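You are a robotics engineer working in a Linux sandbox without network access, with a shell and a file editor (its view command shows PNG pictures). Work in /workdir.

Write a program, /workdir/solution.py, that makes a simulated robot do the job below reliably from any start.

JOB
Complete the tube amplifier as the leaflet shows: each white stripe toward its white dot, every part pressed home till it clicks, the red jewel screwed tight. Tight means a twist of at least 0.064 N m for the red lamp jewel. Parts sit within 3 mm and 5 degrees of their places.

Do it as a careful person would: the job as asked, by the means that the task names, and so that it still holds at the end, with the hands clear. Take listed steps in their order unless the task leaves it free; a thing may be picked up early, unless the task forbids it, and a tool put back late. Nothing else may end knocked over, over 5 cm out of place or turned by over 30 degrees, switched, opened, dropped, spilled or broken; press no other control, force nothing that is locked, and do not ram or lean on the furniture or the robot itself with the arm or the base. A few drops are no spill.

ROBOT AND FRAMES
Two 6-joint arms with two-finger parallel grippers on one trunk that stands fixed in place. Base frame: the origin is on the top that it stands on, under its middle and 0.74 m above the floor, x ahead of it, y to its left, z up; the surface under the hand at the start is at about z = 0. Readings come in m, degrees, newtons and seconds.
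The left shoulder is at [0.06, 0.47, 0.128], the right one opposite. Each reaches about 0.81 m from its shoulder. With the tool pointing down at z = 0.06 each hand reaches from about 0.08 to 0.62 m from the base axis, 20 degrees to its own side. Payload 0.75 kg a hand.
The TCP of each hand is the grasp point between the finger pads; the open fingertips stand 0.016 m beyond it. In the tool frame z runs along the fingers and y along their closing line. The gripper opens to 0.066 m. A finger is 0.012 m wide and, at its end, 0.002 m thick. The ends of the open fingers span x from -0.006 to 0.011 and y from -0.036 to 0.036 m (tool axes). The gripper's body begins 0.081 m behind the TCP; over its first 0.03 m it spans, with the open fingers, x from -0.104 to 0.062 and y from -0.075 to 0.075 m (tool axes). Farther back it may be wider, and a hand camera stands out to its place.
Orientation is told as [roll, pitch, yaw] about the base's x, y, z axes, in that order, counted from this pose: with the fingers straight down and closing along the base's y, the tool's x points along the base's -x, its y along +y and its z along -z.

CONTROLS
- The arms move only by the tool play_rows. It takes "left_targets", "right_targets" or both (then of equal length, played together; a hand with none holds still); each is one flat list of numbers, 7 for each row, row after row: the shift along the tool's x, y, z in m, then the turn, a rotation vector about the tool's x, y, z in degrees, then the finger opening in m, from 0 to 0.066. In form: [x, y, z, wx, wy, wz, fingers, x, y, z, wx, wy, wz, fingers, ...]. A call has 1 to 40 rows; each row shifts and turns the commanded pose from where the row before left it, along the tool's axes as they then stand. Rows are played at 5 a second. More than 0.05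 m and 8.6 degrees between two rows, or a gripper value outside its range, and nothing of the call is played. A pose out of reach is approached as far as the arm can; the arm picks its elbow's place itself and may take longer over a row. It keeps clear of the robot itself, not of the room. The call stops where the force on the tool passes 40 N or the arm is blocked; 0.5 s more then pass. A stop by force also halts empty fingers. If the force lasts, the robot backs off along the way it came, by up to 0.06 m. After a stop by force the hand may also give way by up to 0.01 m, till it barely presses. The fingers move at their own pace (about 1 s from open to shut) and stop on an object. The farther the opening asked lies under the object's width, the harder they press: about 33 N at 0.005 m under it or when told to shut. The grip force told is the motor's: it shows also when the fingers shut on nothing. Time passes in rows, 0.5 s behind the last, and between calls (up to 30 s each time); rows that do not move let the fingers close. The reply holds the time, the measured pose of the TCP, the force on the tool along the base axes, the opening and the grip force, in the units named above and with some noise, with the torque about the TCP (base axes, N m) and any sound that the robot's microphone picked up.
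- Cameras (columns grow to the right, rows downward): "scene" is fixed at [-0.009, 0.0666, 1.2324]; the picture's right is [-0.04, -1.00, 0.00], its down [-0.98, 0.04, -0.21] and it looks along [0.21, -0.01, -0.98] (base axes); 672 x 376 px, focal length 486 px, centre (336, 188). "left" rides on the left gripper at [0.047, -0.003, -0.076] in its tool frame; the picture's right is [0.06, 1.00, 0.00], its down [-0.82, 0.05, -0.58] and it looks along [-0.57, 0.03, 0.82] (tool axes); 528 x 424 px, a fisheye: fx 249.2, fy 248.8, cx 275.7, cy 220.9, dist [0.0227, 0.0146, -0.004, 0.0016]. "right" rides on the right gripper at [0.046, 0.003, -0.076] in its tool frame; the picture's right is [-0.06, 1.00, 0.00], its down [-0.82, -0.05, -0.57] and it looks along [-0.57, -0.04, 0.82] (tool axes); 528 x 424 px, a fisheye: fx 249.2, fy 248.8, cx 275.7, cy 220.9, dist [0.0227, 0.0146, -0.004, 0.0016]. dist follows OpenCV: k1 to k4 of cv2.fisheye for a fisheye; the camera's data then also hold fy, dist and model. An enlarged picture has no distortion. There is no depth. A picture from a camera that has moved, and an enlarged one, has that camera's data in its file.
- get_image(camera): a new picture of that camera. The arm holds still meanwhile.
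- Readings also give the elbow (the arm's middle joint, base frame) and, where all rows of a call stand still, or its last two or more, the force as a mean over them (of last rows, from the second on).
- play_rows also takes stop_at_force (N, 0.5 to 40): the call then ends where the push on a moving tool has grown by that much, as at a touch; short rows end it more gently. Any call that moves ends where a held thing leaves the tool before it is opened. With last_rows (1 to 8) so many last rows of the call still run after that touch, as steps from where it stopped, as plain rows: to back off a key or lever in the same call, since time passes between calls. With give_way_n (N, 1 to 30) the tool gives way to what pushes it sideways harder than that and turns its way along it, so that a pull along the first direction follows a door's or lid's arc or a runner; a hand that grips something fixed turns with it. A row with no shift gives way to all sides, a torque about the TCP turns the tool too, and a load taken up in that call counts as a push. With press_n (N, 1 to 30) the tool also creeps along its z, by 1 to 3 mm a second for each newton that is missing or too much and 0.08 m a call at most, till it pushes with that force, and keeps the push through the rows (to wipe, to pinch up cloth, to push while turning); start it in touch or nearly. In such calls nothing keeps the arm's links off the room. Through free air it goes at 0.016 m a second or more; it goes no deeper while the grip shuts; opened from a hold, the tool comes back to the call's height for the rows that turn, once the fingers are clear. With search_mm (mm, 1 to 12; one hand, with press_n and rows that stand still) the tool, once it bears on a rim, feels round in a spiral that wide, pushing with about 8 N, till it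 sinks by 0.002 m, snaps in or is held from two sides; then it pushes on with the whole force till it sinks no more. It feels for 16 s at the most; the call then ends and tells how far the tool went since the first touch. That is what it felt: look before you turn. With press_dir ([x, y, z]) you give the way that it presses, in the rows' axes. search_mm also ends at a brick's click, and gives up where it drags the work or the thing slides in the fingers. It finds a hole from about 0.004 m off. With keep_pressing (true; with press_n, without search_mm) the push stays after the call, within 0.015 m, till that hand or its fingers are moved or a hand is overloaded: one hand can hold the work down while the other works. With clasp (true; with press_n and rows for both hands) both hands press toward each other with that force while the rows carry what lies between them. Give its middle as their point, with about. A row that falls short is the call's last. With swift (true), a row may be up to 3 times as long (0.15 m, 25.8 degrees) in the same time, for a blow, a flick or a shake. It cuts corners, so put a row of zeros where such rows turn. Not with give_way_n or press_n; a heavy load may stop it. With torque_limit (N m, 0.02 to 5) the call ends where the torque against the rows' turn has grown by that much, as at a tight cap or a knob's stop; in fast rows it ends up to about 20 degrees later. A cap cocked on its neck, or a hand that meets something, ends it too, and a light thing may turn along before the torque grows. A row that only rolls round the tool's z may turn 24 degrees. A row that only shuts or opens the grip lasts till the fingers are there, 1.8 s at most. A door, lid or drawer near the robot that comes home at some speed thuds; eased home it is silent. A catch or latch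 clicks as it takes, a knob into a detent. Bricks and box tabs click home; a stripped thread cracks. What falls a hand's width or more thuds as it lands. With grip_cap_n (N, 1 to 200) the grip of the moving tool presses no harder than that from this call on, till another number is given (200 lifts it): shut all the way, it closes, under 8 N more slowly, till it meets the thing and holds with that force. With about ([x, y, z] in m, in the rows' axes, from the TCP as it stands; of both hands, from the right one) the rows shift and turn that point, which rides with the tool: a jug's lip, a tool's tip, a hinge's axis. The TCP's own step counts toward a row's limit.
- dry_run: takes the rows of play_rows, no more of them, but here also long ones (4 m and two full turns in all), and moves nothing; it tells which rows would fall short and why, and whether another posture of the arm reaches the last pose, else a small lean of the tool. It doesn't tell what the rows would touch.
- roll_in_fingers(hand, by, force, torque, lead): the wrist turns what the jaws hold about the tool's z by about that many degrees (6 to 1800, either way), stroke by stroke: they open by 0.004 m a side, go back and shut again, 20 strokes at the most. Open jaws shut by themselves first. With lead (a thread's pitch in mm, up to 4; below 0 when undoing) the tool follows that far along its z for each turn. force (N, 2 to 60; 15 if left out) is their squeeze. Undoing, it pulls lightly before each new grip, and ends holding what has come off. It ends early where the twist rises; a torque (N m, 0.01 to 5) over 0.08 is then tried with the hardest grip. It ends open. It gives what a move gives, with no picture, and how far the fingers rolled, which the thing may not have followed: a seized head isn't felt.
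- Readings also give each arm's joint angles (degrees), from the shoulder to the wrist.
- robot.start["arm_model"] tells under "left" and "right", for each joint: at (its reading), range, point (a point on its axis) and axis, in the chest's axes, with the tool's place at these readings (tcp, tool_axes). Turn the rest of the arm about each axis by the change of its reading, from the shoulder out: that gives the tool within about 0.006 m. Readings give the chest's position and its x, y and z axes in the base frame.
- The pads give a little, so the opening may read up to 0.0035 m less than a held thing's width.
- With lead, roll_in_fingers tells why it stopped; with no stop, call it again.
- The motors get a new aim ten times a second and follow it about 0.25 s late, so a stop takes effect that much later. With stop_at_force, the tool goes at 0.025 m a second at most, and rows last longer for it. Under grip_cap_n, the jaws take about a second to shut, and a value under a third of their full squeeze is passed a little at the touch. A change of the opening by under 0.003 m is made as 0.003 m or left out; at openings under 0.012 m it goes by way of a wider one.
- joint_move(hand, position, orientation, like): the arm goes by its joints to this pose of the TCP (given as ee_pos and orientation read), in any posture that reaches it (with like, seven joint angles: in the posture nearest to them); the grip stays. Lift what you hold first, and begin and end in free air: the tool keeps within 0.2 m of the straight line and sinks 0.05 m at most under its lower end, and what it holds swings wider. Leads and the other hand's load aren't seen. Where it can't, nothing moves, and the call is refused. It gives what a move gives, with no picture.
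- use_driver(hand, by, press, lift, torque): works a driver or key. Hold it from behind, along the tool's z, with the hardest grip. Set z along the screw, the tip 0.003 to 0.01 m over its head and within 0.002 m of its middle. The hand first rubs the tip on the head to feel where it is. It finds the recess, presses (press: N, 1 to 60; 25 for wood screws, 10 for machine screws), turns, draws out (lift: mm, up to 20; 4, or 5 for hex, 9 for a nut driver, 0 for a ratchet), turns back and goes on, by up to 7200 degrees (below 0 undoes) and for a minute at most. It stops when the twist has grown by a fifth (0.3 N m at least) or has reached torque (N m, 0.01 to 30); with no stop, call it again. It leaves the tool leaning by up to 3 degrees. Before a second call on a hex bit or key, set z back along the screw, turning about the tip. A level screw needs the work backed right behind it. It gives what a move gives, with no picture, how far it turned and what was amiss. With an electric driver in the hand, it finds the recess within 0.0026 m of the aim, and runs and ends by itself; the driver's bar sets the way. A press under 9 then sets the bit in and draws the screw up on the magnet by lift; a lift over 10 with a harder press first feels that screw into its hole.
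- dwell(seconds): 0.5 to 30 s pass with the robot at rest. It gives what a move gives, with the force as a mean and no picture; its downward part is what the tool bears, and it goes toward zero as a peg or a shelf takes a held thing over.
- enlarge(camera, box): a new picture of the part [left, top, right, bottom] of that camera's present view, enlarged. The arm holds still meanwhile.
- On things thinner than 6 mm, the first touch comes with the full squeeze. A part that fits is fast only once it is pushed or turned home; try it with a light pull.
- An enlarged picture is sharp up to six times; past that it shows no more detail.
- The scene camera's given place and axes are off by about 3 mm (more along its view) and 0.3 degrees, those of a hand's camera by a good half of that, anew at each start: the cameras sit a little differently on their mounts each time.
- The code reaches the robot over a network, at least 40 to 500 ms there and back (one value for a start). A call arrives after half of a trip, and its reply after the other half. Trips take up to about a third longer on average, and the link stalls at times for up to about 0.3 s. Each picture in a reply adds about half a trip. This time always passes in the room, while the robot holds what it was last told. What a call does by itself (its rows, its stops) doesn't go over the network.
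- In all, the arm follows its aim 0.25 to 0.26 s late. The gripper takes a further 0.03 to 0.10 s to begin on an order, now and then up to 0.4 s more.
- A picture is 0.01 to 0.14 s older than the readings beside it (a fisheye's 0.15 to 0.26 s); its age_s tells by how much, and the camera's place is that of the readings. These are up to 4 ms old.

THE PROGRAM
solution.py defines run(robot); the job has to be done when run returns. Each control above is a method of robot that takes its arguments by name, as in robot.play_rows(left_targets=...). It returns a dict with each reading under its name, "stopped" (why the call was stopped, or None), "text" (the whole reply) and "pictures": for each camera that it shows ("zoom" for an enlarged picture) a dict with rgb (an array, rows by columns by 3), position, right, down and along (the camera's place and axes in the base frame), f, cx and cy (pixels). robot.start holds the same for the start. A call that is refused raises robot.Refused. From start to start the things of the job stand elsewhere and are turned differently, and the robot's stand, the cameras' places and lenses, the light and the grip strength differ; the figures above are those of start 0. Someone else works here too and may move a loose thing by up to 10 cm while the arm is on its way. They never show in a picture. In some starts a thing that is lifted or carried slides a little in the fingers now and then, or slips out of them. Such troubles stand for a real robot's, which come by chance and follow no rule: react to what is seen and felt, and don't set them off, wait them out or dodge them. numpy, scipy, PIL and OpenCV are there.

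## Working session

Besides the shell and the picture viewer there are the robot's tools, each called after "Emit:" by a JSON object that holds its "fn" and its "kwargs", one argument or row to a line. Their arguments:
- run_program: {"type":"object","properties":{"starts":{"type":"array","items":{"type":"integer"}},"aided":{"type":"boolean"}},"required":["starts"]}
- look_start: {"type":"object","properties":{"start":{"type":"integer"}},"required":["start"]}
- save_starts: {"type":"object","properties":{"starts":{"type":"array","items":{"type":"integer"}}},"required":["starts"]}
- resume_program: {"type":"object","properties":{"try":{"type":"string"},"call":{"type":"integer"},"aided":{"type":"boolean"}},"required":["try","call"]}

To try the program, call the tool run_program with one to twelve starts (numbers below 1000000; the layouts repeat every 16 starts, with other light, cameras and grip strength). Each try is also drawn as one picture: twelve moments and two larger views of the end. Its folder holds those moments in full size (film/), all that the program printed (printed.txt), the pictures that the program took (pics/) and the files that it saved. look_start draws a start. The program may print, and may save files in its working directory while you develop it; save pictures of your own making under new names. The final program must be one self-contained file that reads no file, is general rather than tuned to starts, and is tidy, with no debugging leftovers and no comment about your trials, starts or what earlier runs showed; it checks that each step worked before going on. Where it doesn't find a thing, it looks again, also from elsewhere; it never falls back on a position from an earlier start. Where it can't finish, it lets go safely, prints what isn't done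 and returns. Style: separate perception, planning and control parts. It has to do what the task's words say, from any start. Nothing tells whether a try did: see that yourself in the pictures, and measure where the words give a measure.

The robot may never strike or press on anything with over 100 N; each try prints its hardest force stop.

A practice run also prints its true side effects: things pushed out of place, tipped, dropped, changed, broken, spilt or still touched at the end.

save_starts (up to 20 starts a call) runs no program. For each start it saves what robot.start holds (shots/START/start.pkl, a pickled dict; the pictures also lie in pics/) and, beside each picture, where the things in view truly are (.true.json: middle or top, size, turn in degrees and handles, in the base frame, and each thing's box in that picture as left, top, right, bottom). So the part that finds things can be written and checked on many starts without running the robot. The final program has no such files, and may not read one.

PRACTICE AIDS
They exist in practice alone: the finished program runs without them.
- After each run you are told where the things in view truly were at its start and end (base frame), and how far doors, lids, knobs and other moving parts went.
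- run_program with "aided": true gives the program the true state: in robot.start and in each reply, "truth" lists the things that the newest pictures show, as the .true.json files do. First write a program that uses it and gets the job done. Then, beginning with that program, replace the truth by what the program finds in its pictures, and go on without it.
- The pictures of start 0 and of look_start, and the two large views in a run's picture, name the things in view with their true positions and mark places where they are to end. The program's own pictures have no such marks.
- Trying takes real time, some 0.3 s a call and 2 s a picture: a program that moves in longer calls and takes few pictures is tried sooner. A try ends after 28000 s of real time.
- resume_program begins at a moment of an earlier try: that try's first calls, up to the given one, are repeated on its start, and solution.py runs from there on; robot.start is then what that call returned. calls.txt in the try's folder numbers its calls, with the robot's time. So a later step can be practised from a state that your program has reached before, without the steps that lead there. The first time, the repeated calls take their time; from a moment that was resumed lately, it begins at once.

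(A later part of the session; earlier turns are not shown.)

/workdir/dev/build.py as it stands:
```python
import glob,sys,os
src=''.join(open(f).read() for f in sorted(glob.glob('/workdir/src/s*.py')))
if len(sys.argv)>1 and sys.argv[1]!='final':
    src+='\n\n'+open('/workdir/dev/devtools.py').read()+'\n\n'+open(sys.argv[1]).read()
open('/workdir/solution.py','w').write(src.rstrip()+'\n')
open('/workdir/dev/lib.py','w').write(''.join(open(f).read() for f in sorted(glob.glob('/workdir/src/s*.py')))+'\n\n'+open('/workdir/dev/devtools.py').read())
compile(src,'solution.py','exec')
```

```bash
cd /workdir; cat src/s7_arm.py src/s8_observe.py
```

```text
# ======================================================================================
# Control: one arm
# ======================================================================================

COMPLIANCE = np.array([0.105, 0.105, 0.1, 0.7, 0.5, 0.7])  # degrees for each N m
FRICTION_LAG = np.array([0.27, 0.65, 0.45, 0.25, 0.3, 0.35])
NEAR_ENOUGH = np.array([0.025, 0.025, 0.03, 0.07, 0.05, 0.15])
LEAN_GAIN, WIND_UP, TOUCH = 2.3, 0.005, 4.0
CHASSIS_GUESS = (0.35, 0.03)


class Lost(Failed):
    """A part is not where it was taken to be; `place` is where it was last."""

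    def __init__(self, message, last_place):
        super().__init__(message)
        self.place = last_place


def sounds_in(reply):
    lines = [line for line in reply["text"].splitlines() if line.startswith("heard")]
    return re.findall(r"snap|pop|crack", " ".join(lines))


def cut_short(reply):
    return bool(reply["stopped"]) or "out of reach" in reply["text"]


class Arm:
    """Moves one arm to true poses in spite of its sag, friction and joint errors."""

    def __init__(self, robot, name, readings, heard):
        self.robot, self.name, self.readings, self.heard = robot, name, readings, heard
        shoulder = np.add(readings["arm_model"][name]["point"][1], readings["chest position"])
        mount = inverse(self.read_pose()) @ picture_pose(readings["pictures"][name])
        self.kin = Kinematics(name, shoulder, mount, CHASSIS_GUESS)
        self.lens = View(readings["pictures"][name], np.eye(4))
        self.trim, self.opening, self.held, self.grip = np.zeros(6), WIDE_OPEN, None, None
        self.command, self.adrift, self.at_rest = self.resting_command(), True, False

    # ---- state

    def value(self, key):
        return self.readings[f"{self.name}_{key}"]

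    def read_pose(self):
        turn = Rotation.from_euler("xyz", self.value("orientation"), degrees=True).as_matrix()
        return frame(turn @ TOOL_DOWN, self.value("ee_pos"))

    def joints(self):
        coarse, fine = np.delete(self.value("joint angles"), 2), self.kin.backward(self.read_pose())
        return fine if np.abs(fine - coarse).max() < 0.5 else coarse

    def pose(self):
        return self.kin.correction(self.joints()) @ self.read_pose()

    def gap(self):
        return round(float(self.value("finger_gap")), 3)

    def grips(self, kind):
        return -4.5 * MM < self.gap() - kind.width < 3.5 * MM

    def hold(self, part):
        """Note that the part, at its present pose, rides with the tool."""
        self.held, self.grip = part, inverse(self.pose()) @ part.pose

    def carried(self):
        self.held.pose = self.pose() @ self.grip
        return self.held

    def cargo(self):
        return part_balls(self.held.kind, self.grip) if self.held else np.zeros((0, 4))

    def balls(self):
        return np.r_[hand_balls(self.gap()), self.cargo()]

    def solids(self, loaded=True):
        load = self.carried().solids() if loaded and self.held else []
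        return arm_solids(self.kin, self.joints(), self.gap()) + load

    # ---- talking to the robot

    def call(self, control, **arguments):
        reply = getattr(self.robot, control)(**arguments)
        self.readings.update(reply)
        self.heard.update(sounds_in(reply))
        self.at_rest = False
        if cut_short(reply):
            self.command, self.adrift = self.resting_command(), True
        if self.held and self.opening == 0 and self.gap() < 0.6 * self.held.kind.width:
            part, self.held = self.carried(), None
            raise Lost(f"the {part.kind.name} slipped out of the fingers", part.middle)
        return reply

    def play(self, commands, **options):
        """Play commanded poses as rows."""
        for first in range(0, len(commands), 40):
            rows = []
            for command in commands[first:first + 40]:
                step = inverse(self.command) @ command
                rows += [*place(step), *np.degrees(rot_vector(axes(step))), self.opening]
                self.command = command
            reply = self.call("play_rows", **{self.name + "_targets": [float(v) for v in rows]}, **options)
            if cut_short(reply):
                break
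        return reply

    def anchor(self):
        """Make the commanded pose known exactly again."""
        command = self.resting_command()
        angles = Rotation.from_matrix(axes(command) @ TOOL_DOWN).as_euler("xyz", degrees=True)
        reply = self.call("joint_move", hand=self.name, position=place(command).tolist(),
                          orientation=angles.tolist(), like=np.insert(self.joints(), 2, 0).tolist())
        if not cut_short(reply):
            self.command, self.adrift = command, False

    def set_fingers(self, opening):
        self.opening = opening
        for _ in range(3):
            if self.value("finger_force") > 5 if opening == 0 else abs(self.gap() - opening) < 0.0035:
                return
            self.play([self.command])

    def limit_grip(self, force):
        self.play([self.command], grip_cap_n=force)

    # ---- moving

    def aim(self, joints):
        """The commanded joint angles at which the arm hangs at these readings."""
        return joints - COMPLIANCE * self.kin.gravity_torques(joints) + self.trim

    def resting_command(self):
        return self.kin.forward(self.aim(self.joints()))

    def commands_through(self, aims):
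        """Commanded poses that lead through commanded joint angles, linear in the joints."""
        here, commands = self.kin.backward(self.command), []
        for goal in aims:
            count = int(np.abs(goal - here).max() / 20) + 1
            while True:
                poses = np.r_[[commands[-1] if commands else self.command],
                              self.kin.forward(np.linspace(here, goal, count + 1)[1:])]
                shifts, turns = pose_gap(poses[:-1], poses[1:])
                excess = max(shifts.max() / 0.045, turns.max() / rad(8.3))
                if excess <= 1:
                    break
                count = max(count + 1, int(count * excess))
            here, commands = goal, commands + list(poses[1:])
        return commands

    def follow(self, waypoints, free=True, **options):
        """Go through joint readings, leading each joint by its friction. In free air, what is
        left over at the end corrects the next moves."""
        aims, reached = [], self.joints()
        for joints in waypoints:
            way = np.sign(joints - reached) * (np.abs(joints - reached) > NEAR_ENOUGH)
            aims.append(self.aim(joints) + FRICTION_LAG * way)
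            reached = np.where(way, joints, reached)
        reply = self.play(self.commands_through(aims), **options)
        if reply["stopped"] and free:
            raise Failed(f"the {self.name} arm was stopped: {reply['stopped']}")
        if free and not cut_short(reply):
            self.trim = np.clip(self.trim + 0.3 * np.abs(way) * (reached - self.joints()), -0.8, 0.8)
        return reply

    def glide(self, pose, step=0.012, free=True):
        """Go to a pose in a straight line."""
        joints = self.kin.joints_for(straight_line(self.pose(), pose, step))
        if self.kin.room(joints).min() < -4 or np.abs(np.diff(np.r_[[self.joints()], joints], axis=0)).max() > 40:
            raise Failed(f"the {self.name} arm cannot go straight on")
        return self.follow(joints, free)

    def miss(self, pose):
        """How far the fingertips and the ends of the held part are from where this pose puts them."""
        points = np.r_[[[0, 0.015, FINGER_TIP], [0, -0.015, FINGER_TIP]], self.cargo()[:, :3]]
        return length(transform(self.pose(), points) - transform(pose, points)).max()

    def settle(self, pose, tolerance, tries=4):
        """Creep up on a nearby pose; every move ends a little differently."""
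        for _ in range(tries):
            if self.miss(pose) > tolerance and not self.bears():
                self.glide(pose)

    def height_over(self, pose):
        return place(self.pose())[2] - place(pose)[2]

    # ---- feeling and pressing

    def foot_error(self, pose):
        """Where the held part's foot, or else the fingertips, are against where this pose puts them."""
        foot = place(self.grip) if self.held else PAD + UP * FINGER_TIP
        return transform(self.pose(), foot) - transform(pose, foot)

    def poise(self, pose, tries):
        """Come down to a pose from just above it, again and again till the foot is right over its place."""
        for attempt in range(tries):
            self.glide(shifted(pose, 0.007 * UP), free=False)
            self.glide(pose, free=False)
            error = self.foot_error(pose)
            if length(error * [1, 1, 0.15]) < (0.45 + 0.05 * attempt) * MM:
                return
            self.command, self.adrift = shifted(self.command, 0.4 * error), True

    def sink(self, pose):
        """Creep on down toward a pose till the tool touches something. Creeping has none of a move's
        scatter, and it is steered so that the foot stays over its place."""
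        while True:
            start = self.pose()
            goal = self.kin.joints_for(shifted(start, -self.foot_error(pose) * [1, 1, 0] - 0.015 * UP))
            aim = self.kin.backward(self.command) + self.aim(goal) - self.aim(self.joints())
            way = unit(place(inverse(self.command) @ self.kin.forward(aim)))
            self.play([self.command] * 5, press_n=TOUCH, press_dir=way.tolist())
            sunk = -self.height_over(start)
            touches = sunk < 0.4 * MM
            self.command, self.adrift = self.command @ frame(position=way * (WIND_UP if touches else sunk)), True
            if touches or self.height_over(pose) < -0.004:
                return

    def lean(self, force, since):
        """Bear down with about this many newtons more, without pushing to the side, and make up for
        what has given way since the tool had that pose."""
        joints = self.joints()
        given = self.kin.joints_for(shifted(self.pose(), self.height_over(since) * UP)) - joints
        levers = (place(self.kin.true_pose(joints + 0.01 * np.eye(6))) - place(self.kin.true_pose(joints))) / rad(0.01)
        aim = self.kin.backward(self.command) + 0.8 * given - LEAN_GAIN * COMPLIANCE * force * levers[:, 2]
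        return self.play(self.commands_through([aim]))

    def push(self):
        return self.value("force")[2]

    def bears(self):
        return self.push() > 2 * TOUCH

    def relax(self, opening):
        """Stop bearing on anything. The fingers go to the opening meanwhile, lest they pry what they hold."""
        self.opening = opening
        self.play(self.commands_through([self.aim(self.joints())]))

    # ---- pictures

    def picture(self, box=None):
        if not self.at_rest:
            self.call("dwell", seconds=0.5)
            self.at_rest = True
        if box is None:
            picture = self.robot.get_image(camera=self.name)["pictures"][self.name]
        else:
            picture = self.robot.enlarge(camera=self.name, box=[int(v) for v in box])["pictures"]["zoom"]
        return View(picture, self.kin.camera_pose(self.joints(), picture_pose(picture)))

    def eye(self):
        return place(self.pose() @ self.kin.camera_in_tool())

    def close_up(self, points, margin=12):
        """An enlarged picture that takes in the given points."""
        pixels = self.lens.project(points, self.pose() @ self.kin.camera_in_tool())
        half = np.clip(np.ptp(pixels, axis=0).max() / 2 + margin, 44, 150)
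        middle = np.clip((pixels.min(0) + pixels.max(0)) / 2, half, self.lens.size - half)
        return self.picture([*(middle - half), *(middle + half)])


# ======================================================================================
# Control: both arms in the scene
# ======================================================================================

class Cell:
    """Takes the arms from place to place without touching anything."""

    def __init__(self, robot):
        readings, self.heard = dict(robot.start), Counter()
        self.robot, self.arms = robot, [Arm(robot, name, readings, self.heard) for name in SIDES]
        self.scene = Scene([TABLE] + BEYOND_TABLE + CHASSIS + FITTINGS + BOARD)
        self.planner = Planner(self.scene, self.arms)
        self.other = self.planner.other

    def travel_to_joints(self, arm, goal):
        """Go to joint angles, with the other arm making way if need be."""
        for _ in range(3):
            if arm.adrift:
                with suppress(self.robot.Refused):
                    arm.anchor()
            route = self.planner.path(arm, goal)
            if route is None and not self.parked(self.other(arm)) and goal is not PARKED:
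                self.park(self.other(arm))
                route = self.planner.path(arm, goal)
            if route is None:
                raise Failed(f"there is no free way for the {arm.name} arm")
            arm.follow(np.repeat(route, 2, 0)[:-1])
            if np.abs(arm.joints() - goal).max() < 2.5:
                return
            arm.adrift = True
        raise Failed(f"the {arm.name} arm does not get to its place")

    def travel(self, arm, pose):
        self.travel_to_joints(arm, arm.kin.joints_for(pose))

    @staticmethod
    def parked(arm):
        return np.abs(arm.joints() - PARKED).max() < 3

    def park(self, arm):
        if not self.parked(arm):
            self.travel_to_joints(arm, PARKED)

    def make_way(self, arm, *poses):
        """Park the other arm if it stands near where this one is to go."""
        other = self.other(arm)
        if self.planner.gaps(arm, np.stack(poses)[None], arm.balls(), other.solids())[0] < 0.025:
            self.park(other)


# ======================================================================================
# Control: moving the cameras to see
# ======================================================================================

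# Views of the chassis: the hand's yaw, tilt and lean in degrees, its distance, and the y it looks at.
CALIBRATION_VIEWS = [(0, -15, 0, 0.24, 0.08), (50, -10, 0, 0.22, 0.1), (100, -25, 10, 0.24, 0.03),
                     (-40, -10, 25, 0.24, 0.1), (40, -35, -25, 0.26, 0.08), (0, 15, 0, 0.22, 0.12),
                     (90, -55, 0, 0.27, 0.0), (20, -50, 20, 0.24, -0.02)]
# Arcs round the shoulder from which the table is surveyed: radius, the hand's tilt and yaw, headings.
SURVEY_ARCS = [(0.18, 0, 0, (-50, 0, 48, 95)), (0.31, 0, 0, (88, 55, 15, -25)),
               (0.41, 3, 0, (-5, 22, 50, 76)), (0.54, 20, 168, (68, 47, 26))]
SURVEY_WINDOW, SURVEY_BOXES = np.array([[106, 0], [446, 170]]), [(106, 0, 276, 170), (276, 0, 446, 170)]
STEREO_STEP = 0.035 * Y_AXIS
ENOUGH_MARKS, BETWEEN_ARMS = 110, 1.5 * MM


def calibration_poses(kin):
    for yaw, tilt, lean, distance, y in CALIBRATION_VIEWS:
        rotation = rot_z(kin.side * rad(yaw)) @ rot_y(rad(tilt)) @ rot_x(kin.side * rad(lean)) @ TOOL_DOWN
        eye = [-0.03, -kin.side * y, DECK] - rotation @ [-0.3, 0, 0.95] * distance
        yield frame(rotation, eye - rotation @ place(kin.mount))


def survey_poses(kin, swing):
    for radius, tilt, yaw, headings in SURVEY_ARCS:
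        for heading in headings:
            turn = rot_z(kin.side * rad(heading + swing))
            rotation = turn @ rot_y(-rad(tilt)) @ rot_z(kin.side * rad(yaw)) @ TOOL_DOWN
            eye = kin.true_shoulder * [1, 1, 0] + turn @ [radius, 0, 0.35]
            yield frame(rotation, eye - rotation @ place(kin.mount))


def area_round(point, reach):
    return np.clip([point[:2] - reach, point[:2] + reach], *TABLE_AREA)


def centred_in_fingers(kind, grip):
    """The pose in the tool frame that a part takes when the flat pads shut on it."""
    axis, middle = pointing(grip) * [1, 0, 1], transform(grip, kind.middle) * [1, 0, 1]
    rotation = axes_from(axis, axes(grip)[:, 0])
    return frame(rotation, middle - rotation @ kind.middle)


class Observer:
    """Takes pictures and keeps the scene up to date."""

    def __init__(self, cell):
        self.cell, self.scene, self.planner = cell, cell.scene, cell.planner

    def calibrate(self, arm):
        """Find the chassis, and fit the arm's errors to views of it from several sides."""
        kin = arm.kin
        self.cell.park(self.cell.other(arm))
        for y in (0.16, 0.06, 0.22):
            self.cell.travel(arm, frame(TOOL_DOWN, (-0.08, -kin.side * y, 0.27)))
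            if self.sight_chassis(arm, (0.1, 0.22), rad(np.arange(-16, 17, 4)), 6):
                break
        else:
            raise Failed("the chassis was not found")
        for pose in calibration_poses(kin):
            if self.planner.can_stand(arm, pose):
                with suppress(Failed):
                    self.cell.travel(arm, pose)
                    self.sight_chassis(arm, (0.016, 0.016), rad([-3, 0, 3]), 2)
        self.cell.park(arm)
        if len(kin.sightings) < 5:
            raise Failed("the chassis showed in too few pictures")

    @staticmethod
    def sight_chassis(arm, reach, turns, count):
        view = arm.picture()
        pose, weights, met = find_chassis(view, reach, turns, count, ANY_WAY)
        if met >= ENOUGH_MARKS:
            arm.kin.learn(arm.joints(), view.read_pose, pose, weights)
        return met >= ENOUGH_MARKS

    def follow_chassis(self, arm):
        """Allow for the board having slid on the table."""
        self.cell.park(self.cell.other(arm))
        slides = []
        for pose in calibration_poses(arm.kin):
            if len(slides) < 3 and self.planner.can_stand(arm, pose):
                self.cell.travel(arm, pose)
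                view = arm.picture()
                view.blinds = self.scene.on_deck() + arm.solids()[:2]
                seen, _, met = find_chassis(view, (0.024, 0.024), rad([-4, -2, 0, 2, 4]), 4, LEVEL_ONLY)
                if met >= ENOUGH_MARKS / 3:
                    slide = seen @ inverse(view.pose)
                    slides.append([*transform(slide, DECK_MIDDLE)[:2], rot_vector(axes(slide))[2]])
        if len(slides) == 3:
            x, y, turn = np.median(slides, 0)
            for each in self.cell.arms:
                each.kin.allow_for(frame(rot_z(turn), (x, y, 0)))

    # ---- the table

    def tour(self, area, swing):
        """Take each arm in turn to the places from which the area shows."""
        spots = np.c_[grid(*np.linspace(*area, 4).T * 0.6 + area.mean(0)[:, None] * 0.4), np.zeros(16)]
        for arm in self.cell.arms:
            self.cell.park(arm)
        for arm in self.cell.arms:
            for pose in survey_poses(arm.kin, swing):
                pixels = arm.lens.project(spots, pose @ arm.kin.mount)
                useful = area is TABLE_AREA or within(SURVEY_WINDOW, pixels).any()
                if useful and self.planner.can_stand(arm, pose):
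                    with suppress(Failed):
                        self.cell.travel(arm, pose)
                        yield arm
            self.cell.park(arm)

    def first_survey(self):
        """Find the parts, and whatever else stands on the table."""
        self.scene.fixed += stand_solids([arm.kin for arm in self.cell.arms])
        views, votes = [], 0
        for arm in self.tour(TABLE_AREA, 0):
            views += [arm.picture(box) for box in SURVEY_BOXES]
            first = arm.picture()
            way = 1 if self.planner.can_stand(arm, arm.pose() @ frame(position=STEREO_STEP)) else -1
            arm.play([arm.command @ frame(position=way * STEREO_STEP)])
            votes = votes + filled_voxels(*[first, arm.picture()][::way])
        self.scene.obstacles = find_obstacles(votes, self.scene.fixed)
        self.list_parts(views, TABLE_AREA)

    def survey(self, area=TABLE_AREA, swing=0):
        self.list_parts([arm.picture(box) for arm in self.tour(area, swing) for box in SURVEY_BOXES], area)

    def list_parts(self, views, area):
        scene = self.scene
        scene.loose = [part for part in scene.loose if not within(area, part.middle)]
        elsewhere = scene.parts() + [arm.held for arm in self.cell.arms if arm.held]
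        wanted = KIT - Counter(part.kind for part in elsewhere)
        for view in views:
            view.blinds = scene.on_deck()
        doubted = [part for part in scene.letdowns if part.score < SURE_SCORE]
        for part in find_parts(views, wanted, scene.solids(tight=True), area, doubted):
            part.pose = come_to_rest(part, views_of(part.middle, views))
            part.note_stripe(views_of(part.middle, views))
            scene.loose.append(part)

    # ---- single parts

    def close_up(self, arm, part, slack=0.0):
        """A picture of the part that knows what stands in front of it."""
        corners = np.concatenate([solid.corners for solid in part.solids()])
        view = arm.close_up(corners)
        blinds = self.scene.solids(part) + [s for each in self.cell.arms for s in each.solids(loaded=False)]
        view.blinds = [solid for solid in solids_between(blinds, corners, view.eye)
                       if solid.distance(np.stack([view.eye, part.middle])).min() > 0.002
                       and solid.high[2] > corners[:, 2].min() + 0.003]
        view.slack = slack
        return view

    def confirm(self, arm, part):
        """Check from close by that a loose part lies where it was seen, or has only rolled a little, and
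        refine its pose."""
        views, sideways = [self.close_up(arm, part)], np.cross(pointing(part.pose), UP)
        guesses = [shifted(end, roll * MM * sideways) for roll in (0, -6, 6, -12, 12)
                   for end in (part.pose, end_for_end(part.kind, part.pose))]
        spread = doubt(np.eye(3), (1.5, 1.5, 10), (5, 5, 0.7))
        score, pose = best_fit(part.kind, guesses, views, 4 * MM, spread, shape_score)
        moved = max(length(transform(pose, part.kind.middle) - part.middle) - 2 * MM, 0)
        part.score = score - 16 * moved
        if part.score < 0.36 - 0.03 * min(part.count_in(self.scene.letdowns), 3):
            return False
        if moved > 2 * MM:
            part.stripe_seen, part.unseen = False, np.ones(len(ROLLS))
        part.pose = pose
        part.pose = come_to_rest(part, views)
        part.note_stripe(views)
        return True

    def measure_held(self, arm):
        """Find how the held part sits in the fingers. Returns its pose as the other hand sees it."""
        arm.grip = centred_in_fingers(arm.held.kind, arm.grip)
        part = arm.carried()
        views = [self.close_up(arm, part), self.close_up(self.cell.other(arm), part, BETWEEN_ARMS)]
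        tool = arm.pose()
        spread = doubt(axes(tool), (1.0, 3 if part.kind.short else 8, 1.0), (4, 0.6, 4))
        guesses = [part.pose, end_for_end(part.kind, part.pose)]
        score, pose = best_fit(part.kind, guesses, views, 4 * MM, spread, shape_score)
        if score < SURE_SCORE or surprise(part.kind, pose, part.pose, spread) > 1:
            guesses += [tool @ frame(rot_y(turn), (x, 0, z)) @ arm.grip
                        for turn, x, z in grid(rad([-20, -8, 0, 8, 20]), (-0.005, 0.005), (-0.003, 0.008))]
            score, pose = best_fit(part.kind, guesses, views, 5 * MM, spread, shape_score)
        if score < 0.25:
            raise Failed(f"the {part.kind.name} does not show clearly in the fingers")
        part.pose = pose
        part.note_stripe(views)
        arm.hold(part)
        return as_seen_in(views[1], part.kind, part.pose)

    def measure_at_rest(self, part, arm):
        """Refine the pose of a part that was just let go. Returns how well it showed."""
        views = [self.close_up(arm, part), self.close_up(self.cell.other(arm), part, BETWEEN_ARMS)]
        score, part.pose = best_fit(part.kind, [part.pose], views, 3 * MM, score=shape_score)
        part.note_stripe(views)
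        return score
```

View /workdir/runs/027_start156/film.png

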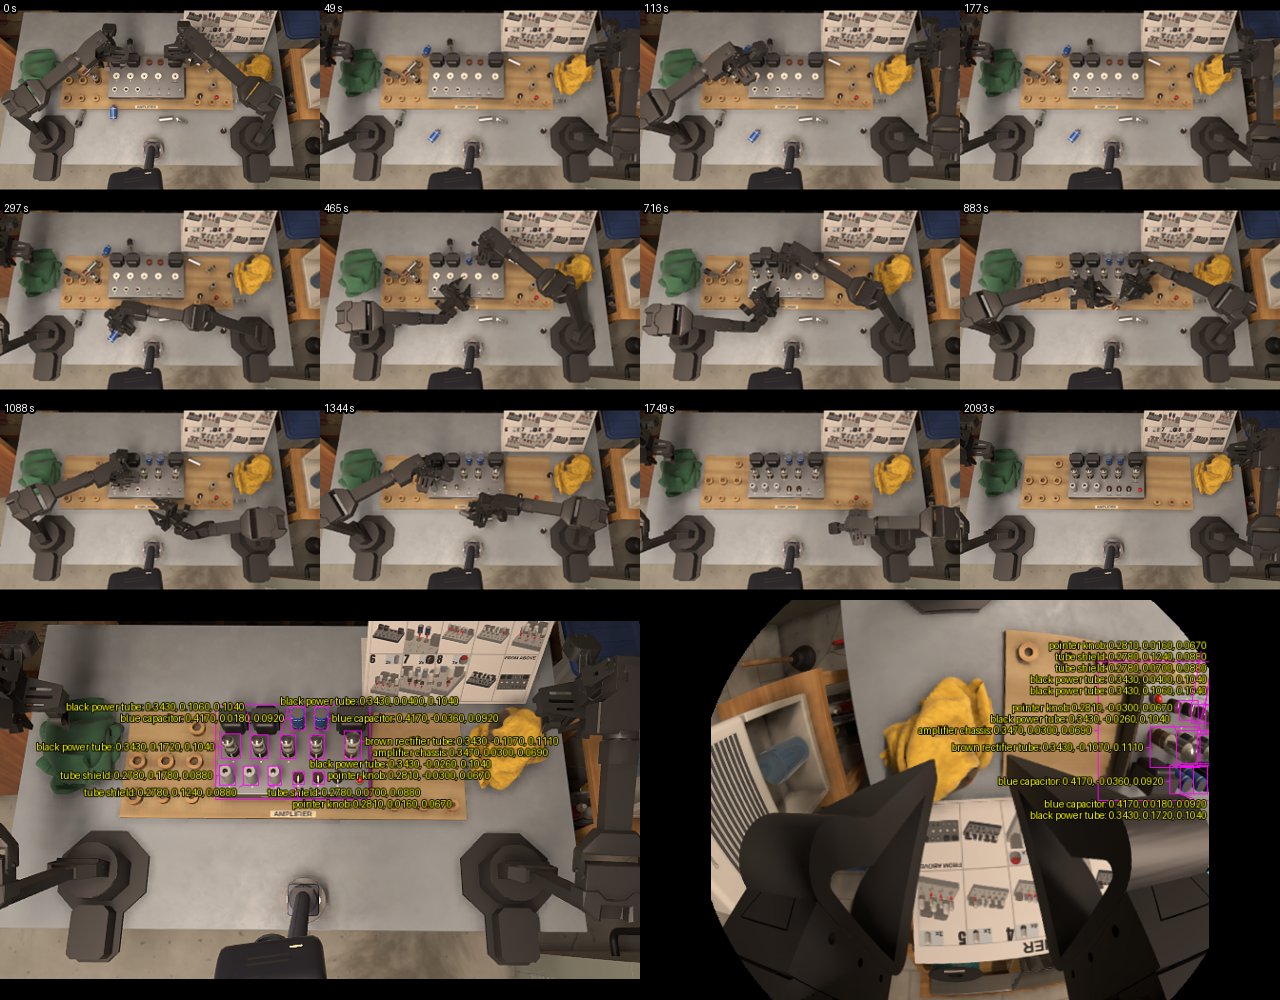

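```bash
cd /workdir; cat src/s6_plan.py
```

```text
# ======================================================================================
# Planning
# ======================================================================================

TABLE = Solid.box((-0.6, 0.6), (-1.0, 1.0), (-0.2, 0.0))
# Furniture may stand beside the table and behind it.
BEYOND_TABLE = [Solid.box(xs, ys, (0.0, 1.0)) for xs, ys in
                (((-0.2, 0.6), (0.705, 1.0)), ((-0.2, 0.6), (-1.0, -0.705)), ((0.4, 0.6), (-1.0, 1.0)))]
# Parts may lie anywhere without having been seen, so the hands travel above this slab.
CLUTTER = Solid.box((-0.6, 0.6), (-1.0, 1.0), (-0.2, 0.035))
TRAVEL_GAP, HEADROOM, APPROACH, HOVER = 0.02, 0.5, 0.06, 0.012
JOINT_LEVERS = rad(np.array([0.45, 0.45, 0.35, 0.15, 0.2, 0.08]))
LOOK_TURN = rot_y(rad(10))
REGRASP_COST, TURNS, FROM_ABOVE = 1.5, 36, rad(52)
HANDOVER_ZONE = np.array([[-0.24, -0.16, 0.08], [-0.1, 0.16, 0.2]])


@dataclass
class Scene:
    """What is known to stand where. `letdowns` are sightings of parts that could not be picked up."""
    fixed: list
    obstacles: list = field(default_factory=list)
    loose: list = field(default_factory=list)
    seated: dict = field(default_factory=dict)
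    letdowns: list = field(default_factory=list)

    def parts(self):
        return self.loose + list(self.seated.values())

    def on_deck(self):
        return CHASSIS + [solid for part in self.seated.values() for solid in part.solids()]

    def in_the_way(self, seat):
        """The loose parts that stand in or beside a seat."""
        column = Solid.turned_on_lathe([(0, seat.kind.radius), (0.15, seat.kind.radius)]).moved(seat.pose)
        return [part for part in self.loose if column.distance(part.axis()).min() < part.kind.radius + 0.008]

    def neighbours(self, parts):
        """The other loose parts that lie close beside any of these."""
        return [other for other in self.loose if other not in parts
                and any(length(other.axis()[:, None] - part.axis()).min() < 0.055 for part in parts)]

    def solids(self, without=None, tight=False):
        """The obstacles' bodies err on the large side; `tight` takes that margin off."""
        parts = [part for part in self.parts() if part is not without]
        return (self.fixed + [solid.shrunk(0.009 * tight) for solid in self.obstacles]
                + [solid for part in parts for solid in part.solids()])


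@dataclass
class Move:
    """A planned tool pose for an arm, with the fingers' opening on the way there."""
    arm: object
    pose: np.ndarray
    opening: float
    cost: float


def cheapest(costs, surcharge, chunk=60):
    """The index and the total of the lowest cost, where surcharge(indices) is dear to work out."""
    order, best, best_cost = np.argsort(costs), None, np.inf
    order = order[np.isfinite(costs[order])]
    for first in range(0, len(order), chunk):
        batch = order[first:first + chunk]
        if costs[batch[0]] >= best_cost - 0.1 - 0.01 * first / chunk:
            break
        totals = costs[batch] + surcharge(batch)
        if totals.min() < best_cost:
            best, best_cost = batch[np.argmin(totals)], totals.min()
    return best, best_cost


def crowding(gaps, least, ample):
    """The cost of coming near to things: nothing from an ample gap on, endless under the least."""
    return np.where(gaps < least, np.inf, 3 * np.clip((ample - gaps) / (ample - least), 0, None) ** 2)


def strain(kin, poses):
    """The cost of nearness to the arm's limits, for each row of poses that are gone through."""
    return crowding(kin.room(kin.joints_for(poses)).min(-1), 0.0, 12.0) / 3


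def grasps(heights, tilts, depths):
    """Tool poses in a part's frame. The pads meet its axis at a height, a depth beyond the TCP; the
    tool is tilted from the part's top and turned round it. Returns the poses, heights, tilts, depths."""
    height, tilt, depth, turn = grid(heights, tilts, depths, np.arange(TURNS) * 2 * np.pi / TURNS).T
    rotation = rot_z(turn) @ rot_y(tilt) @ TOOL_DOWN
    pads = turned(rotation, PAD + UP * depth[:, None])
    return frame(rotation, UP * height[:, None] - pads), height, tilt, depth


def grasp_tilt(grip):
    """The angle between the tool and the direction in which the held part goes in."""
    return np.arccos(np.clip(-grip[..., 2, 2], -1, 1))


def open_for(kind, spare=0.014):
    return round(float(kind.width + spare), 3)


def random_turns(rng, count):
    return Rotation.from_quat(rng.normal(size=(count, 4))).as_matrix()


class Planner:
    """Chooses grasps, places and paths. It moves nothing."""

    def __init__(self, scene, arms):
        self.scene, self.arms, self.rng = scene, arms, np.random.default_rng(0)
        self.failed_moves = []

    def other(self, arm):
        return self.arms[1 - self.arms.index(arm)]

    def between_arms(self):
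        return np.mean([arm.kin.true_shoulder for arm in self.arms], 0) * Y_AXIS

    def surroundings(self, arm, without=None):
        return self.scene.solids(without) + self.other(arm).solids()

    @staticmethod
    def gaps(arm, poses, balls, solids):
        """For each row of poses: how near the arm comes to the solids."""
        joints = arm.kin.joints_for(poses)
        return arm_gaps(arm.kin, joints.reshape(-1, 6), balls, solids).reshape(joints.shape[:-1]).min(-1)

    @staticmethod
    def joint_travel(arm, poses):
        return length((arm.kin.joints_for(poses) - arm.joints()) * JOINT_LEVERS)

    def bad_memories(self, arm, poses):
        """The cost of being like a move that has failed."""
        gaps = [pose_gap(poses, move.pose) for move in self.failed_moves if move.arm is arm]
        return sum(3 * np.exp(-(shift / 0.03) ** 2 - (turn / rad(30)) ** 2) for shift, turn in gaps)

    def can_stand(self, arm, pose):
        return (arm.kin.room(arm.kin.joints_for(pose)) > 0
                and self.gaps(arm, pose[None, None], arm.balls(), self.surroundings(arm))[0] > 0.01)

    # ---- paths

    def path(self, arm, goal):
        """Joint angles that lead to the goal with room to spare, or None."""
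        start, balls = arm.joints(), arm.balls()
        solids = self.surroundings(arm) + [CLUTTER]
        ends = np.stack([start, goal])
        end_gaps = np.stack([arm_gaps(arm.kin, ends, balls, solids[:-1]), arm_gaps(arm.kin, ends, balls, solids[-1:])])

        def clear(joints):
            from_ends = length((joints[:, None] - ends) * JOINT_LEVERS)
            needed = np.minimum(end_gaps[:, None] - 0.002 + 0.12 * from_ends, TRAVEL_GAP).min(-1)
            return ((arm_gaps(arm.kin, joints, balls, solids[:-1]) > needed[0])
                    & (arm_gaps(arm.kin, joints, balls, solids[-1:]) > needed[1]))

        def passable(a, b):
            return clear(np.linspace(a, b, int(length((b - a) * JOINT_LEVERS) / 0.015) + 3)[1:-1]).all()

        if passable(start, goal):
            return [goal]
        for spread in (12, 30, 6, 50, 20):
            nodes = self.stepping_stones(arm.kin, start, goal, spread)
            route = shortest_route(np.r_[ends, nodes[clear(nodes)][:70]], passable)
            if route:
                return route
        return None

    def stepping_stones(self, kin, start, goal, spread):
        """Joint angles that a path might pass: lifted or drawn back from the ends, and scattered over the table."""
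        poses = kin.true_pose(np.linspace(start, goal, 5))
        lifted = [shifted(poses, UP * rise) for rise in (0.03, 0.07, 0.12, 0.18)]
        lifted += [backed_off(poses[::4], distance) for distance in (0.04, 0.1)]
        scattered = self.rng.normal(start + (goal - start) * self.rng.uniform(-0.1, 1.1, (150, 1)), spread)
        nodes = np.r_[kin.joints_for(np.concatenate(lifted)), [PARKED], scattered]
        places = place(kin.true_pose(nodes))
        return nodes[(kin.room(nodes) > 0) & within(TABLE_AREA, places) & (places[:, 2] < HEADROOM)]

    # ---- looking

    def watch(self, arm, part, count=12000):
        """A move from which the arm's camera sees a part at the other hand from the white dots' side."""
        holder = self.other(arm)
        points = transform(part.pose, np.linspace(0, part.kind.height, 5)[:, None] * UP)
        low, high = [-rad(85), rad(5), 0.17, -np.pi], [rad(85), rad(55), 0.36, np.pi]
        azimuth, rise, distance, roll = self.rng.uniform(low, high, (count, 4)).T
        directions = np.cos(rise)[:, None] * level_directions(np.pi + azimuth) + np.sin(rise)[:, None] * UP
        eyes = part.middle + directions * distance[:, None]
        rotation = axes_from(-directions, UP) @ rot_z(roll) @ LOOK_TURN
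        poses = frame(rotation, eyes - rotation @ place(arm.kin.mount))
        costs = ((azimuth / rad(45)) ** 2 + ((rise - rad(22)) / rad(22)) ** 2 + 10 * (distance - 0.17)
                 + 3 * (angle_between(directions, holder.eye() - part.middle) < rad(35))
                 + 0.6 * self.joint_travel(arm, poses) + strain(arm.kin, poses[:, None]) / 2)
        sweep = Solid.turned_on_lathe([(-0.24, 0.13), (-0.07, 0.13)]).moved(holder.pose())
        solids, balls = self.surroundings(arm) + [sweep, CLUTTER], hand_balls(WIDE_OPEN)
        blinds = [solid for solid in self.scene.solids(part) if solid.distance(points).min() > 0]
        blinds += holder.solids(loaded=False)[2:]

        def surcharge(batch):
            extra = crowding(self.gaps(arm, poses[batch, None], balls, solids), 0.012, 0.025)
            for k in np.flatnonzero(np.isfinite(extra)):
                extra[k] += 5 * np.mean(hidden(solids_between(blinds, points, eyes[batch[k]]), points, eyes[batch[k]]))
            return extra

        best, cost = cheapest(costs, surcharge, chunk=30)
        return None if best is None else Move(arm, poses[best], WIDE_OPEN, cost)

    # ---- seating

    def seating_costs(self, arm, seat, poses):
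        """The cost of seating a part for each of the tool's poses with the part at home."""
        stages = np.stack([poses, shifted(poses, UP * (seat.entry + HOVER)), backed_off(poses, 0.045)], 1)
        tilt = np.arccos(np.clip(-pointing(poses)[:, 2], -1, 1))
        costs = strain(arm.kin, stages) + (tilt / rad(6 if seat.kind is JEWEL else 16)) ** 2
        usable = np.isfinite(costs) & (tilt < rad(48))
        costs[~usable] = np.inf
        if usable.any():
            gaps = self.gaps(arm, stages[usable], hand_balls(open_for(seat.kind, 0.01)), self.scene.solids())
            costs[usable] += crowding(gaps, 0.0005, 0.008) / (3 if seat.kind.short else 1)
        return costs

    def seating(self, arm, seat):
        """The move that takes the held part home, or None if this grasp will not do. While the stripe
        has not been found, the side that was seen least is turned to the other hand's camera."""
        part = arm.held
        rolls = ROLLS[:1] if part.stripe_seen else ROLLS[::5]
        poses = seat.pose @ inverse(arm.grip @ frame(rot_z(rolls)))
        costs = self.seating_costs(arm, seat, poses)
        travel = self.joint_travel(arm, poses) + 0.3 * pose_gap(poses, arm.pose())[1]
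        if part.kind.stripe is not None and not part.stripe_seen:
            x, y, _ = transform(inverse(seat.pose), self.other(arm).eye())
            aside = round(np.arctan2(y, x) / ROLLS[1]) if np.hypot(x, y) < 0.37 else 0
            unseen = np.roll(ndimage.uniform_filter1d(part.unseen, len(ROLLS) // 5, mode="wrap"), -aside)[::5]
            travel += 6 * (1 - unseen / unseen.max())
            costs[(unseen < 0.4 * unseen.max()) & (rolls > 0)] = np.inf
        best = np.argmin(costs + travel)
        return Move(arm, poses[best], arm.opening, costs[best]) if np.isfinite(costs[best]) else None

    @lru_cache(4)
    def grasp_options(self, seat, roll_known):
        """For each arm: grasps of the part and what it costs to get it home from each."""
        kind = seat.kind
        (low, high), depths = kind.holds, np.array([9.5] if kind.short else [3, 7, 10, 12.5]) * MM
        final, _, final_tilt, _ = grasps([high], rad(np.arange(-40, 41, 8)), depths[:1])
        final_costs = {}
        for arm in self.arms:
            costs = self.seating_costs(arm, seat, seat.pose @ final).reshape(-1, TURNS)
            costs = np.minimum(ndimage.maximum_filter1d(costs, 3, mode="wrap"), costs + 1.5)
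            if kind.stripe is None:
                costs[:] = costs.min(1, keepdims=True)
            elif not roll_known:
                costs[:] = np.minimum(costs, costs.min(1, keepdims=True) + 3 * REGRASP_COST).mean(1, keepdims=True)
            final_costs[arm] = costs.ravel()
        options = {}
        for arm in self.arms:
            own, others = final_costs[arm].min(), final_costs[self.other(arm)].min()
            if kind.short:
                tilts = rad(np.r_[45, 50, 75:181:15])
                poses, _, tilt, _ = grasps([high], np.r_[tilts, -tilts], depths)
                set_down = min(own, others) + REGRASP_COST + (tilt / rad(30)) ** 2
                handed_on = (min(others, own + REGRASP_COST) + REGRASP_COST + 1
                             + ((np.abs(tilt) - rad(140)) / rad(70)) ** 2)
                least = rad(130 if kind is JEWEL else 70)
                costs = np.where(np.abs(tilt) < FROM_ABOVE, set_down, np.where(np.abs(tilt) > least, handed_on, np.inf))
            else:
                tilts = rad(np.arange(45, 136, 15))
                poses, height, tilt, depth = grasps(np.linspace(low, high, 5), np.r_[tilts, -tilts], depths)
                share = (height - low) / (high - low)
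                from_low = (others + REGRASP_COST + 3 * np.abs(share - 0.25) + 0.4 * (tilt < 0)
                            + ((np.abs(tilt) - rad(100)) / rad(50)) ** 2)
                from_high = own + 2 * REGRASP_COST + 2 * (1 - share) + ((np.abs(tilt) - rad(80)) / rad(60)) ** 2
                costs = np.minimum(np.where(share < 0.6, from_low, np.inf), np.where(share > 0.6, from_high, np.inf))
                costs += ((depth - depths[0]) / 0.008) ** 2
            stood_up = min(own, others) + REGRASP_COST + (final_tilt / rad(30)) ** 2 if kind.stands else np.inf
            options[arm] = np.r_[final, poses], np.r_[np.minimum(final_costs[arm], stood_up), costs]
        return options

    def top_press(self, seat):
        """The move that sets a hand's fingertips on the top of a part in its seat, or None."""
        poses = seat.pose @ grasps([seat.kind.height], rad([-16, -8, 0, 8, 16]), [FINGER_TIP])[0]
        moves = []
        for arm in self.arms:
            costs = self.seating_costs(arm, seat, poses) + self.joint_travel(arm, poses)
            moves.append(Move(arm, poses[np.argmin(costs)], round(0.6 * seat.kind.width, 3), costs.min()))
        return min((move for move in moves if np.isfinite(move.cost)), key=lambda move: move.cost, default=None)

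    def stroke(self, seat):
        """An arm and the tool poses with which it turns a seated part clockwise, as far as there is room."""
        tilts = rad(np.arange(-24, 25, 4))
        poses = seat.pose @ grasps(seat.kind.holds[:1] + 2.5 * MM, tilts, [10 * MM])[0]
        solids, balls = self.scene.solids(self.scene.seated[seat]), hand_balls(open_for(seat.kind, 0.01))
        options = []
        for arm in self.arms:
            gaps = self.gaps(arm, poses[:, None], balls, solids)
            costs = strain(arm.kin, poses[:, None]) + crowding(gaps, 0.001, 0.008)
            costs = costs.reshape(-1, TURNS) + (tilts[:, None] / rad(20)) ** 2 + 3 * pose_gap(arm.pose(), seat.pose)[0]
            for count in (9, 7, 5):
                worst = ndimage.maximum_filter1d(costs, count, mode="wrap") + 9 / count
                row, middle = np.unravel_index(np.argmin(worst), worst.shape)
                turns = (middle + count // 2 - np.arange(count)) % TURNS
                options.append((worst[row, middle], arm, poses[row * TURNS + turns]))
        cost, arm, poses = min(options, key=lambda option: option[0])
        return (arm, poses) if np.isfinite(cost) else None

    # ---- picking up and putting down

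    def pick(self, arm, part, seat, tight=False):
        """The best move to take a loose part for a seat, or None. In a tight place the fingers may
        brush things, and any grasp will do, as the part can be set down elsewhere."""
        poses, costs = self.grasp_options(seat, part.roll_known)[arm]
        poses, costs = part.pose @ poses, np.minimum(costs, 5 * REGRASP_COST) if tight else costs
        steep = (pointing(poses)[:, 2] < -0.45) & np.isfinite(costs)
        poses, costs = poses[steep], costs[steep]
        stages = np.stack([shifted(poses, 0.02 * UP), *(backed_off(poses, k * APPROACH / 2) for k in range(3))], 1)
        costs = costs + strain(arm.kin, stages) + (np.arccos(-pointing(poses)[:, 2].clip(-1, 1)) / rad(45)) ** 2
        shift, turn = pose_gap(stages[:, 3], arm.pose())
        costs += 0.5 * np.minimum(turn / rad(20) + shift / 0.03, 1) + self.bad_memories(arm, poses)
        solids, least, best_move = self.scene.solids(part, tight), -0.002 if tight else 0.0005, None
        for spare, penalty in ((0.016, 0.0), (0.007, 0.7)):
            opening = open_for(part.kind, spare)
            best, cost = cheapest(costs + penalty, lambda batch: crowding(
                self.gaps(arm, stages[batch, 1:], hand_balls(opening), solids), least, 0.005) / 2)
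            if best is not None and (best_move is None or cost < best_move.cost):
                best_move = Move(arm, poses[best], opening, cost)
        return best_move

    def put_down(self, arm, count=6000):
        """A move that sets the held part on a free spot between the arms, or None. It is stood up if it
        can stand, and else laid down. Where the grasp does not allow that, it is let go at a slant."""
        kind, rng = arm.held.kind, self.rng
        spots = rng.uniform([-0.27, -0.42, 0], [0.08, 0.42, 0], (count, 3))
        spots[:, 2] = ground_height(spots)
        rim = spots[:, None] + circle((0, 0, 0), kind.height / 2 + 0.025, 8)[0]
        flat = np.all(ground_height(rim) == spots[:, 2:], 1) & (spots[:, 2] < DECK)
        upright = kind.stands & (rng.random(count) < 0.8)
        slant = np.where(upright, kind.short * rng.uniform(0, rad(16), count), rad(50) * rng.uniform(-1, 1, count) ** 3)
        toward_tool = np.arctan2(-arm.grip[2, 1], -arm.grip[2, 0])
        rolls = -toward_tool + rng.normal(0, 0.25 / max(np.sin(grasp_tilt(arm.grip)), 0.1), count)
        turns = rot_y(-slant - ~upright * np.pi / 2) @ rot_z(rolls)
        lowest = (turns[:, 2] @ np.concatenate([solid.corners for solid in kind.solids]).T).min(1)
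        rests = frame(turns, -turned(turns, kind.middle) * [1, 1, 0] - np.outer(lowest, UP))
        poses = frame(rot_z(rng.uniform(0, 2 * np.pi, count)), spots) @ rests @ inverse(arm.grip)
        stages = np.stack([poses, shifted(poses, 0.03 * UP), backed_off(poses, APPROACH)], 1)
        solids, opening = self.scene.solids(), open_for(kind)
        room = gap_to_solids(spots[:, None] + 0.01 * UP, kind.height / 2,
                             [solid for solid in solids if solid.high[2] > BOARD_TOP], enough=0.07)
        costs = (np.where(flat, 5 * ~upright + (slant / rad(12)) ** 2, np.inf) + strain(arm.kin, stages)
                 + np.arccos(-pointing(poses)[:, 2].clip(-1, 1)) ** 2 + crowding(room, 0.015, 0.07)
                 + 8 * length(spots - self.between_arms() - [-0.2, 0, 0]))
        best, cost = cheapest(costs, lambda batch: crowding(
            self.gaps(arm, stages[batch], hand_balls(opening), solids), -0.001, 0.004) / 3)
        return None if best is None else Move(arm, poses[best], opening, cost)

    # ---- handing over

    def handover(self, giver, seat):
        """Moves for the giver and the taker that bring both hands to the held part, or None."""
        taker, kind = self.other(giver), giver.held.kind
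        options = self.grasp_options(seat, giver.held.roll_known)[taker]
        opening, closed = open_for(kind), open_for(kind, 0)
        if kind.stands and grasp_tilt(giver.grip) < (FROM_ABOVE + rad(8) if kind.short else rad(30)):
            return None
        finite = np.flatnonzero(np.isfinite(options[1]) & (grasp_tilt(options[0]) < (FROM_ABOVE if kind.short else 4)))
        if not len(finite):
            return None
        finite = finite[np.argsort(options[1][finite] + self.rng.uniform(0, 0.2, len(finite)))][:900]
        meetings, balls = giver.grip @ options[0][finite], hand_balls(opening)
        gaps = [gap_to_solids(transform(backed_off(relative, back), balls[:, :3]), balls[:, 3], hand_solids(closed))
                for relative in (meetings, inverse(meetings)) for back in (0, 0.025, 0.05)]
        costs = options[1][finite] + crowding(np.min(gaps, 0), 0.002, 0.012)
        chosen = np.argsort(costs)[:60:3]
        meetings, costs = meetings[chosen], costs[chosen]

        middle = self.between_arms()
        gives = frame(random_turns(self.rng, 3000), middle + self.rng.uniform(*HANDOVER_ZONE, (3000, 3)))
        gives = np.r_[gives, [giver.pose()]]
        give_stages = np.stack([gives, backed_off(gives, 0.05)], 1)
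        travel = self.joint_travel(giver, gives)
        give_costs = (strain(giver.kin, give_stages) + 6 * place(gives)[:, 2] + 0.4 * travel + 0.3 * (travel > 0.01)
                      + 2 * length((place(gives) - middle - HANDOVER_ZONE.mean(0))[:, :2])
                      + crowding(-pointing(gives)[:, 2], -0.4, 0.5) / 2)
        usable = np.argsort(give_costs)[:500]
        give_stages, give_costs = give_stages[usable], give_costs[usable]
        takes = (give_stages[:, None, 0] @ meetings).reshape(-1, 4, 4)
        take_stages = np.stack([takes, backed_off(takes, APPROACH)], 1)
        costs = ((give_costs[:, None] + costs).ravel() + strain(taker.kin, take_stages)
                 + crowding(-pointing(takes)[:, 2], -0.4, 0.5) / 2)
        solids = self.scene.solids() + [CLUTTER]

        def surcharge(batch):
            mine = give_stages[batch // len(meetings)]
            gaps = np.minimum(self.gaps(giver, mine, np.r_[balls, giver.cargo()], solids),
                              self.gaps(taker, take_stages[batch], balls, solids))
            return crowding(np.minimum(gaps, links_gap(giver.kin, mine[:, 0], taker.kin, takes[batch])), 0.012, 0.025)

        best, cost = cheapest(costs, surcharge)
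        if best is None:
            return None
        return (Move(giver, give_stages[best // len(meetings), 0], giver.opening, cost),
                Move(taker, takes[best], opening, cost))


def links_gap(kin, poses, other_kin, other_poses):
    """How near each arm's forearm comes to the other arm's forearm and hand."""
    chains = [k.true_chain(k.joints_for(p)) for k, p in ((kin, poses), (other_kin, other_poses))]
    gaps, radii = [], np.r_[[FOREARM_RADIUS] * 7, 0.06, 0.09, 0.06, 0.03]
    for (elbow, wrist, _), (far_elbow, far_wrist, far_tool) in (chains, chains[::-1]):
        along = np.stack([*np.linspace(far_elbow, far_wrist, 6), *np.linspace(far_wrist, place(far_tool), 5)], 1)
        gaps.append(gap_to_link(along, radii, elbow, wrist, FOREARM_RADIUS))
    return np.minimum(*gaps)


def solids_between(solids, points, eye):
    """Those of the solids that may stand between the eye and the points."""
    low, high = np.minimum(points.min(0), eye) - 0.005, np.maximum(points.max(0), eye) + 0.005
    return [solid for solid in solids if np.all(solid.low < high) and np.all(solid.high > low)]


def shortest_route(nodes, passable):
    """The shortest way from the first node to the second; its legs are tested only when needed."""
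    distances = length((nodes[:, None] - nodes) * JOINT_LEVERS) + 0.05
    tested = set()
    for _ in range(150):
        before = dijkstra(distances, indices=0, return_predecessors=True)[1]
        if before[1] < 0:
            break
        route = [1]
        while route[0]:
            route.insert(0, before[route[0]])
        for a, b in zip(route, route[1:]):
            if (a, b) not in tested and not passable(nodes[a], nodes[b]):
                distances[a, b] = distances[b, a] = np.inf
                break
            tested.add((a, b))
        else:
            return list(nodes[route[1:]])
    return None
```

```bash
cd /workdir; python3 dev/build.py final; python3 dev/lint.py | grep -v "unused local"; wc solution.py; grep -nE "print\(|open\(|pickle|truth|debug|TODO|trial|imwrite|/workdir|layout" solution.py; awk 'length>120' solution.py | wc -l; grep -n "#" solution.py | grep -v "=====" | head -80; python3 -c "import solution; print('ok')"; rm -rf __pycache__
```

```text
unused globals ['_', 'run']
unknown attrs []
stored never read []
long lines [] total 2692
  2692  15331 133179 solution.py
2315:                print(f"{seat.name}: {error}")
2689:        print(error)
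2692:    print("Not done: " + ", ".join(missing) if missing else "The amplifier is complete.")
0
32:# Geometry. Poses are 4 x 4 matrices; most helpers also take whole stacks of them.
216:# The job: the kit and its parts, measured on the things themselves
330:# In the leaflet's order.
343:# The arms: kinematics and calibration
476:# The arms: their shape
481:# Cuts through a finger: z in the tool frame, least and greatest x, thickness.
483:# Boxes of the hand in the tool frame: rail, camera, motor and wrist.
581:# Perception: pictures
693:# Perception: the chassis
767:# Perception: the pose of one part
899:# For each tint, the ranges of red over green, of blue over green and of its brightness against the ground.
1034:# Perception: finding the loose parts
1253:# Perception: whatever else stands on the table
1322:# Planning
1326:# Furniture may stand beside the table and behind it.
1329:# Parts may lie anywhere without having been seen, so the hands travel above this slab.
1460:    # ---- paths
1497:    # ---- looking
1526:    # ---- seating
1623:    # ---- picking up and putting down
1672:    # ---- handing over
1759:# Control: one arm
1762:COMPLIANCE = np.array([0.105, 0.105, 0.1, 0.7, 0.5, 0.7])  # degrees for each N m
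1798:    # ---- state
1838:    # ---- talking to the robot
1884:    # ---- moving
1945:    # ---- feeling and pressing
1997:    # ---- pictures
2021:# Control: both arms in the scene
2071:# Control: moving the cameras to see
2074:# Views of the chassis: the hand's yaw, tilt and lean in degrees, its distance, and the y it looks at.
2078:# Arcs round the shoulder from which the table is surveyed: radius, the hand's tilt and yaw, headings.
2164:    # ---- the table
2210:    # ---- single parts
2271:# Control: the steps of the assembly
2367:    # ---- picking up
2463:    # ---- changing the grasp
2519:    # ---- seating
2635:    # ---- screwing
ok
```

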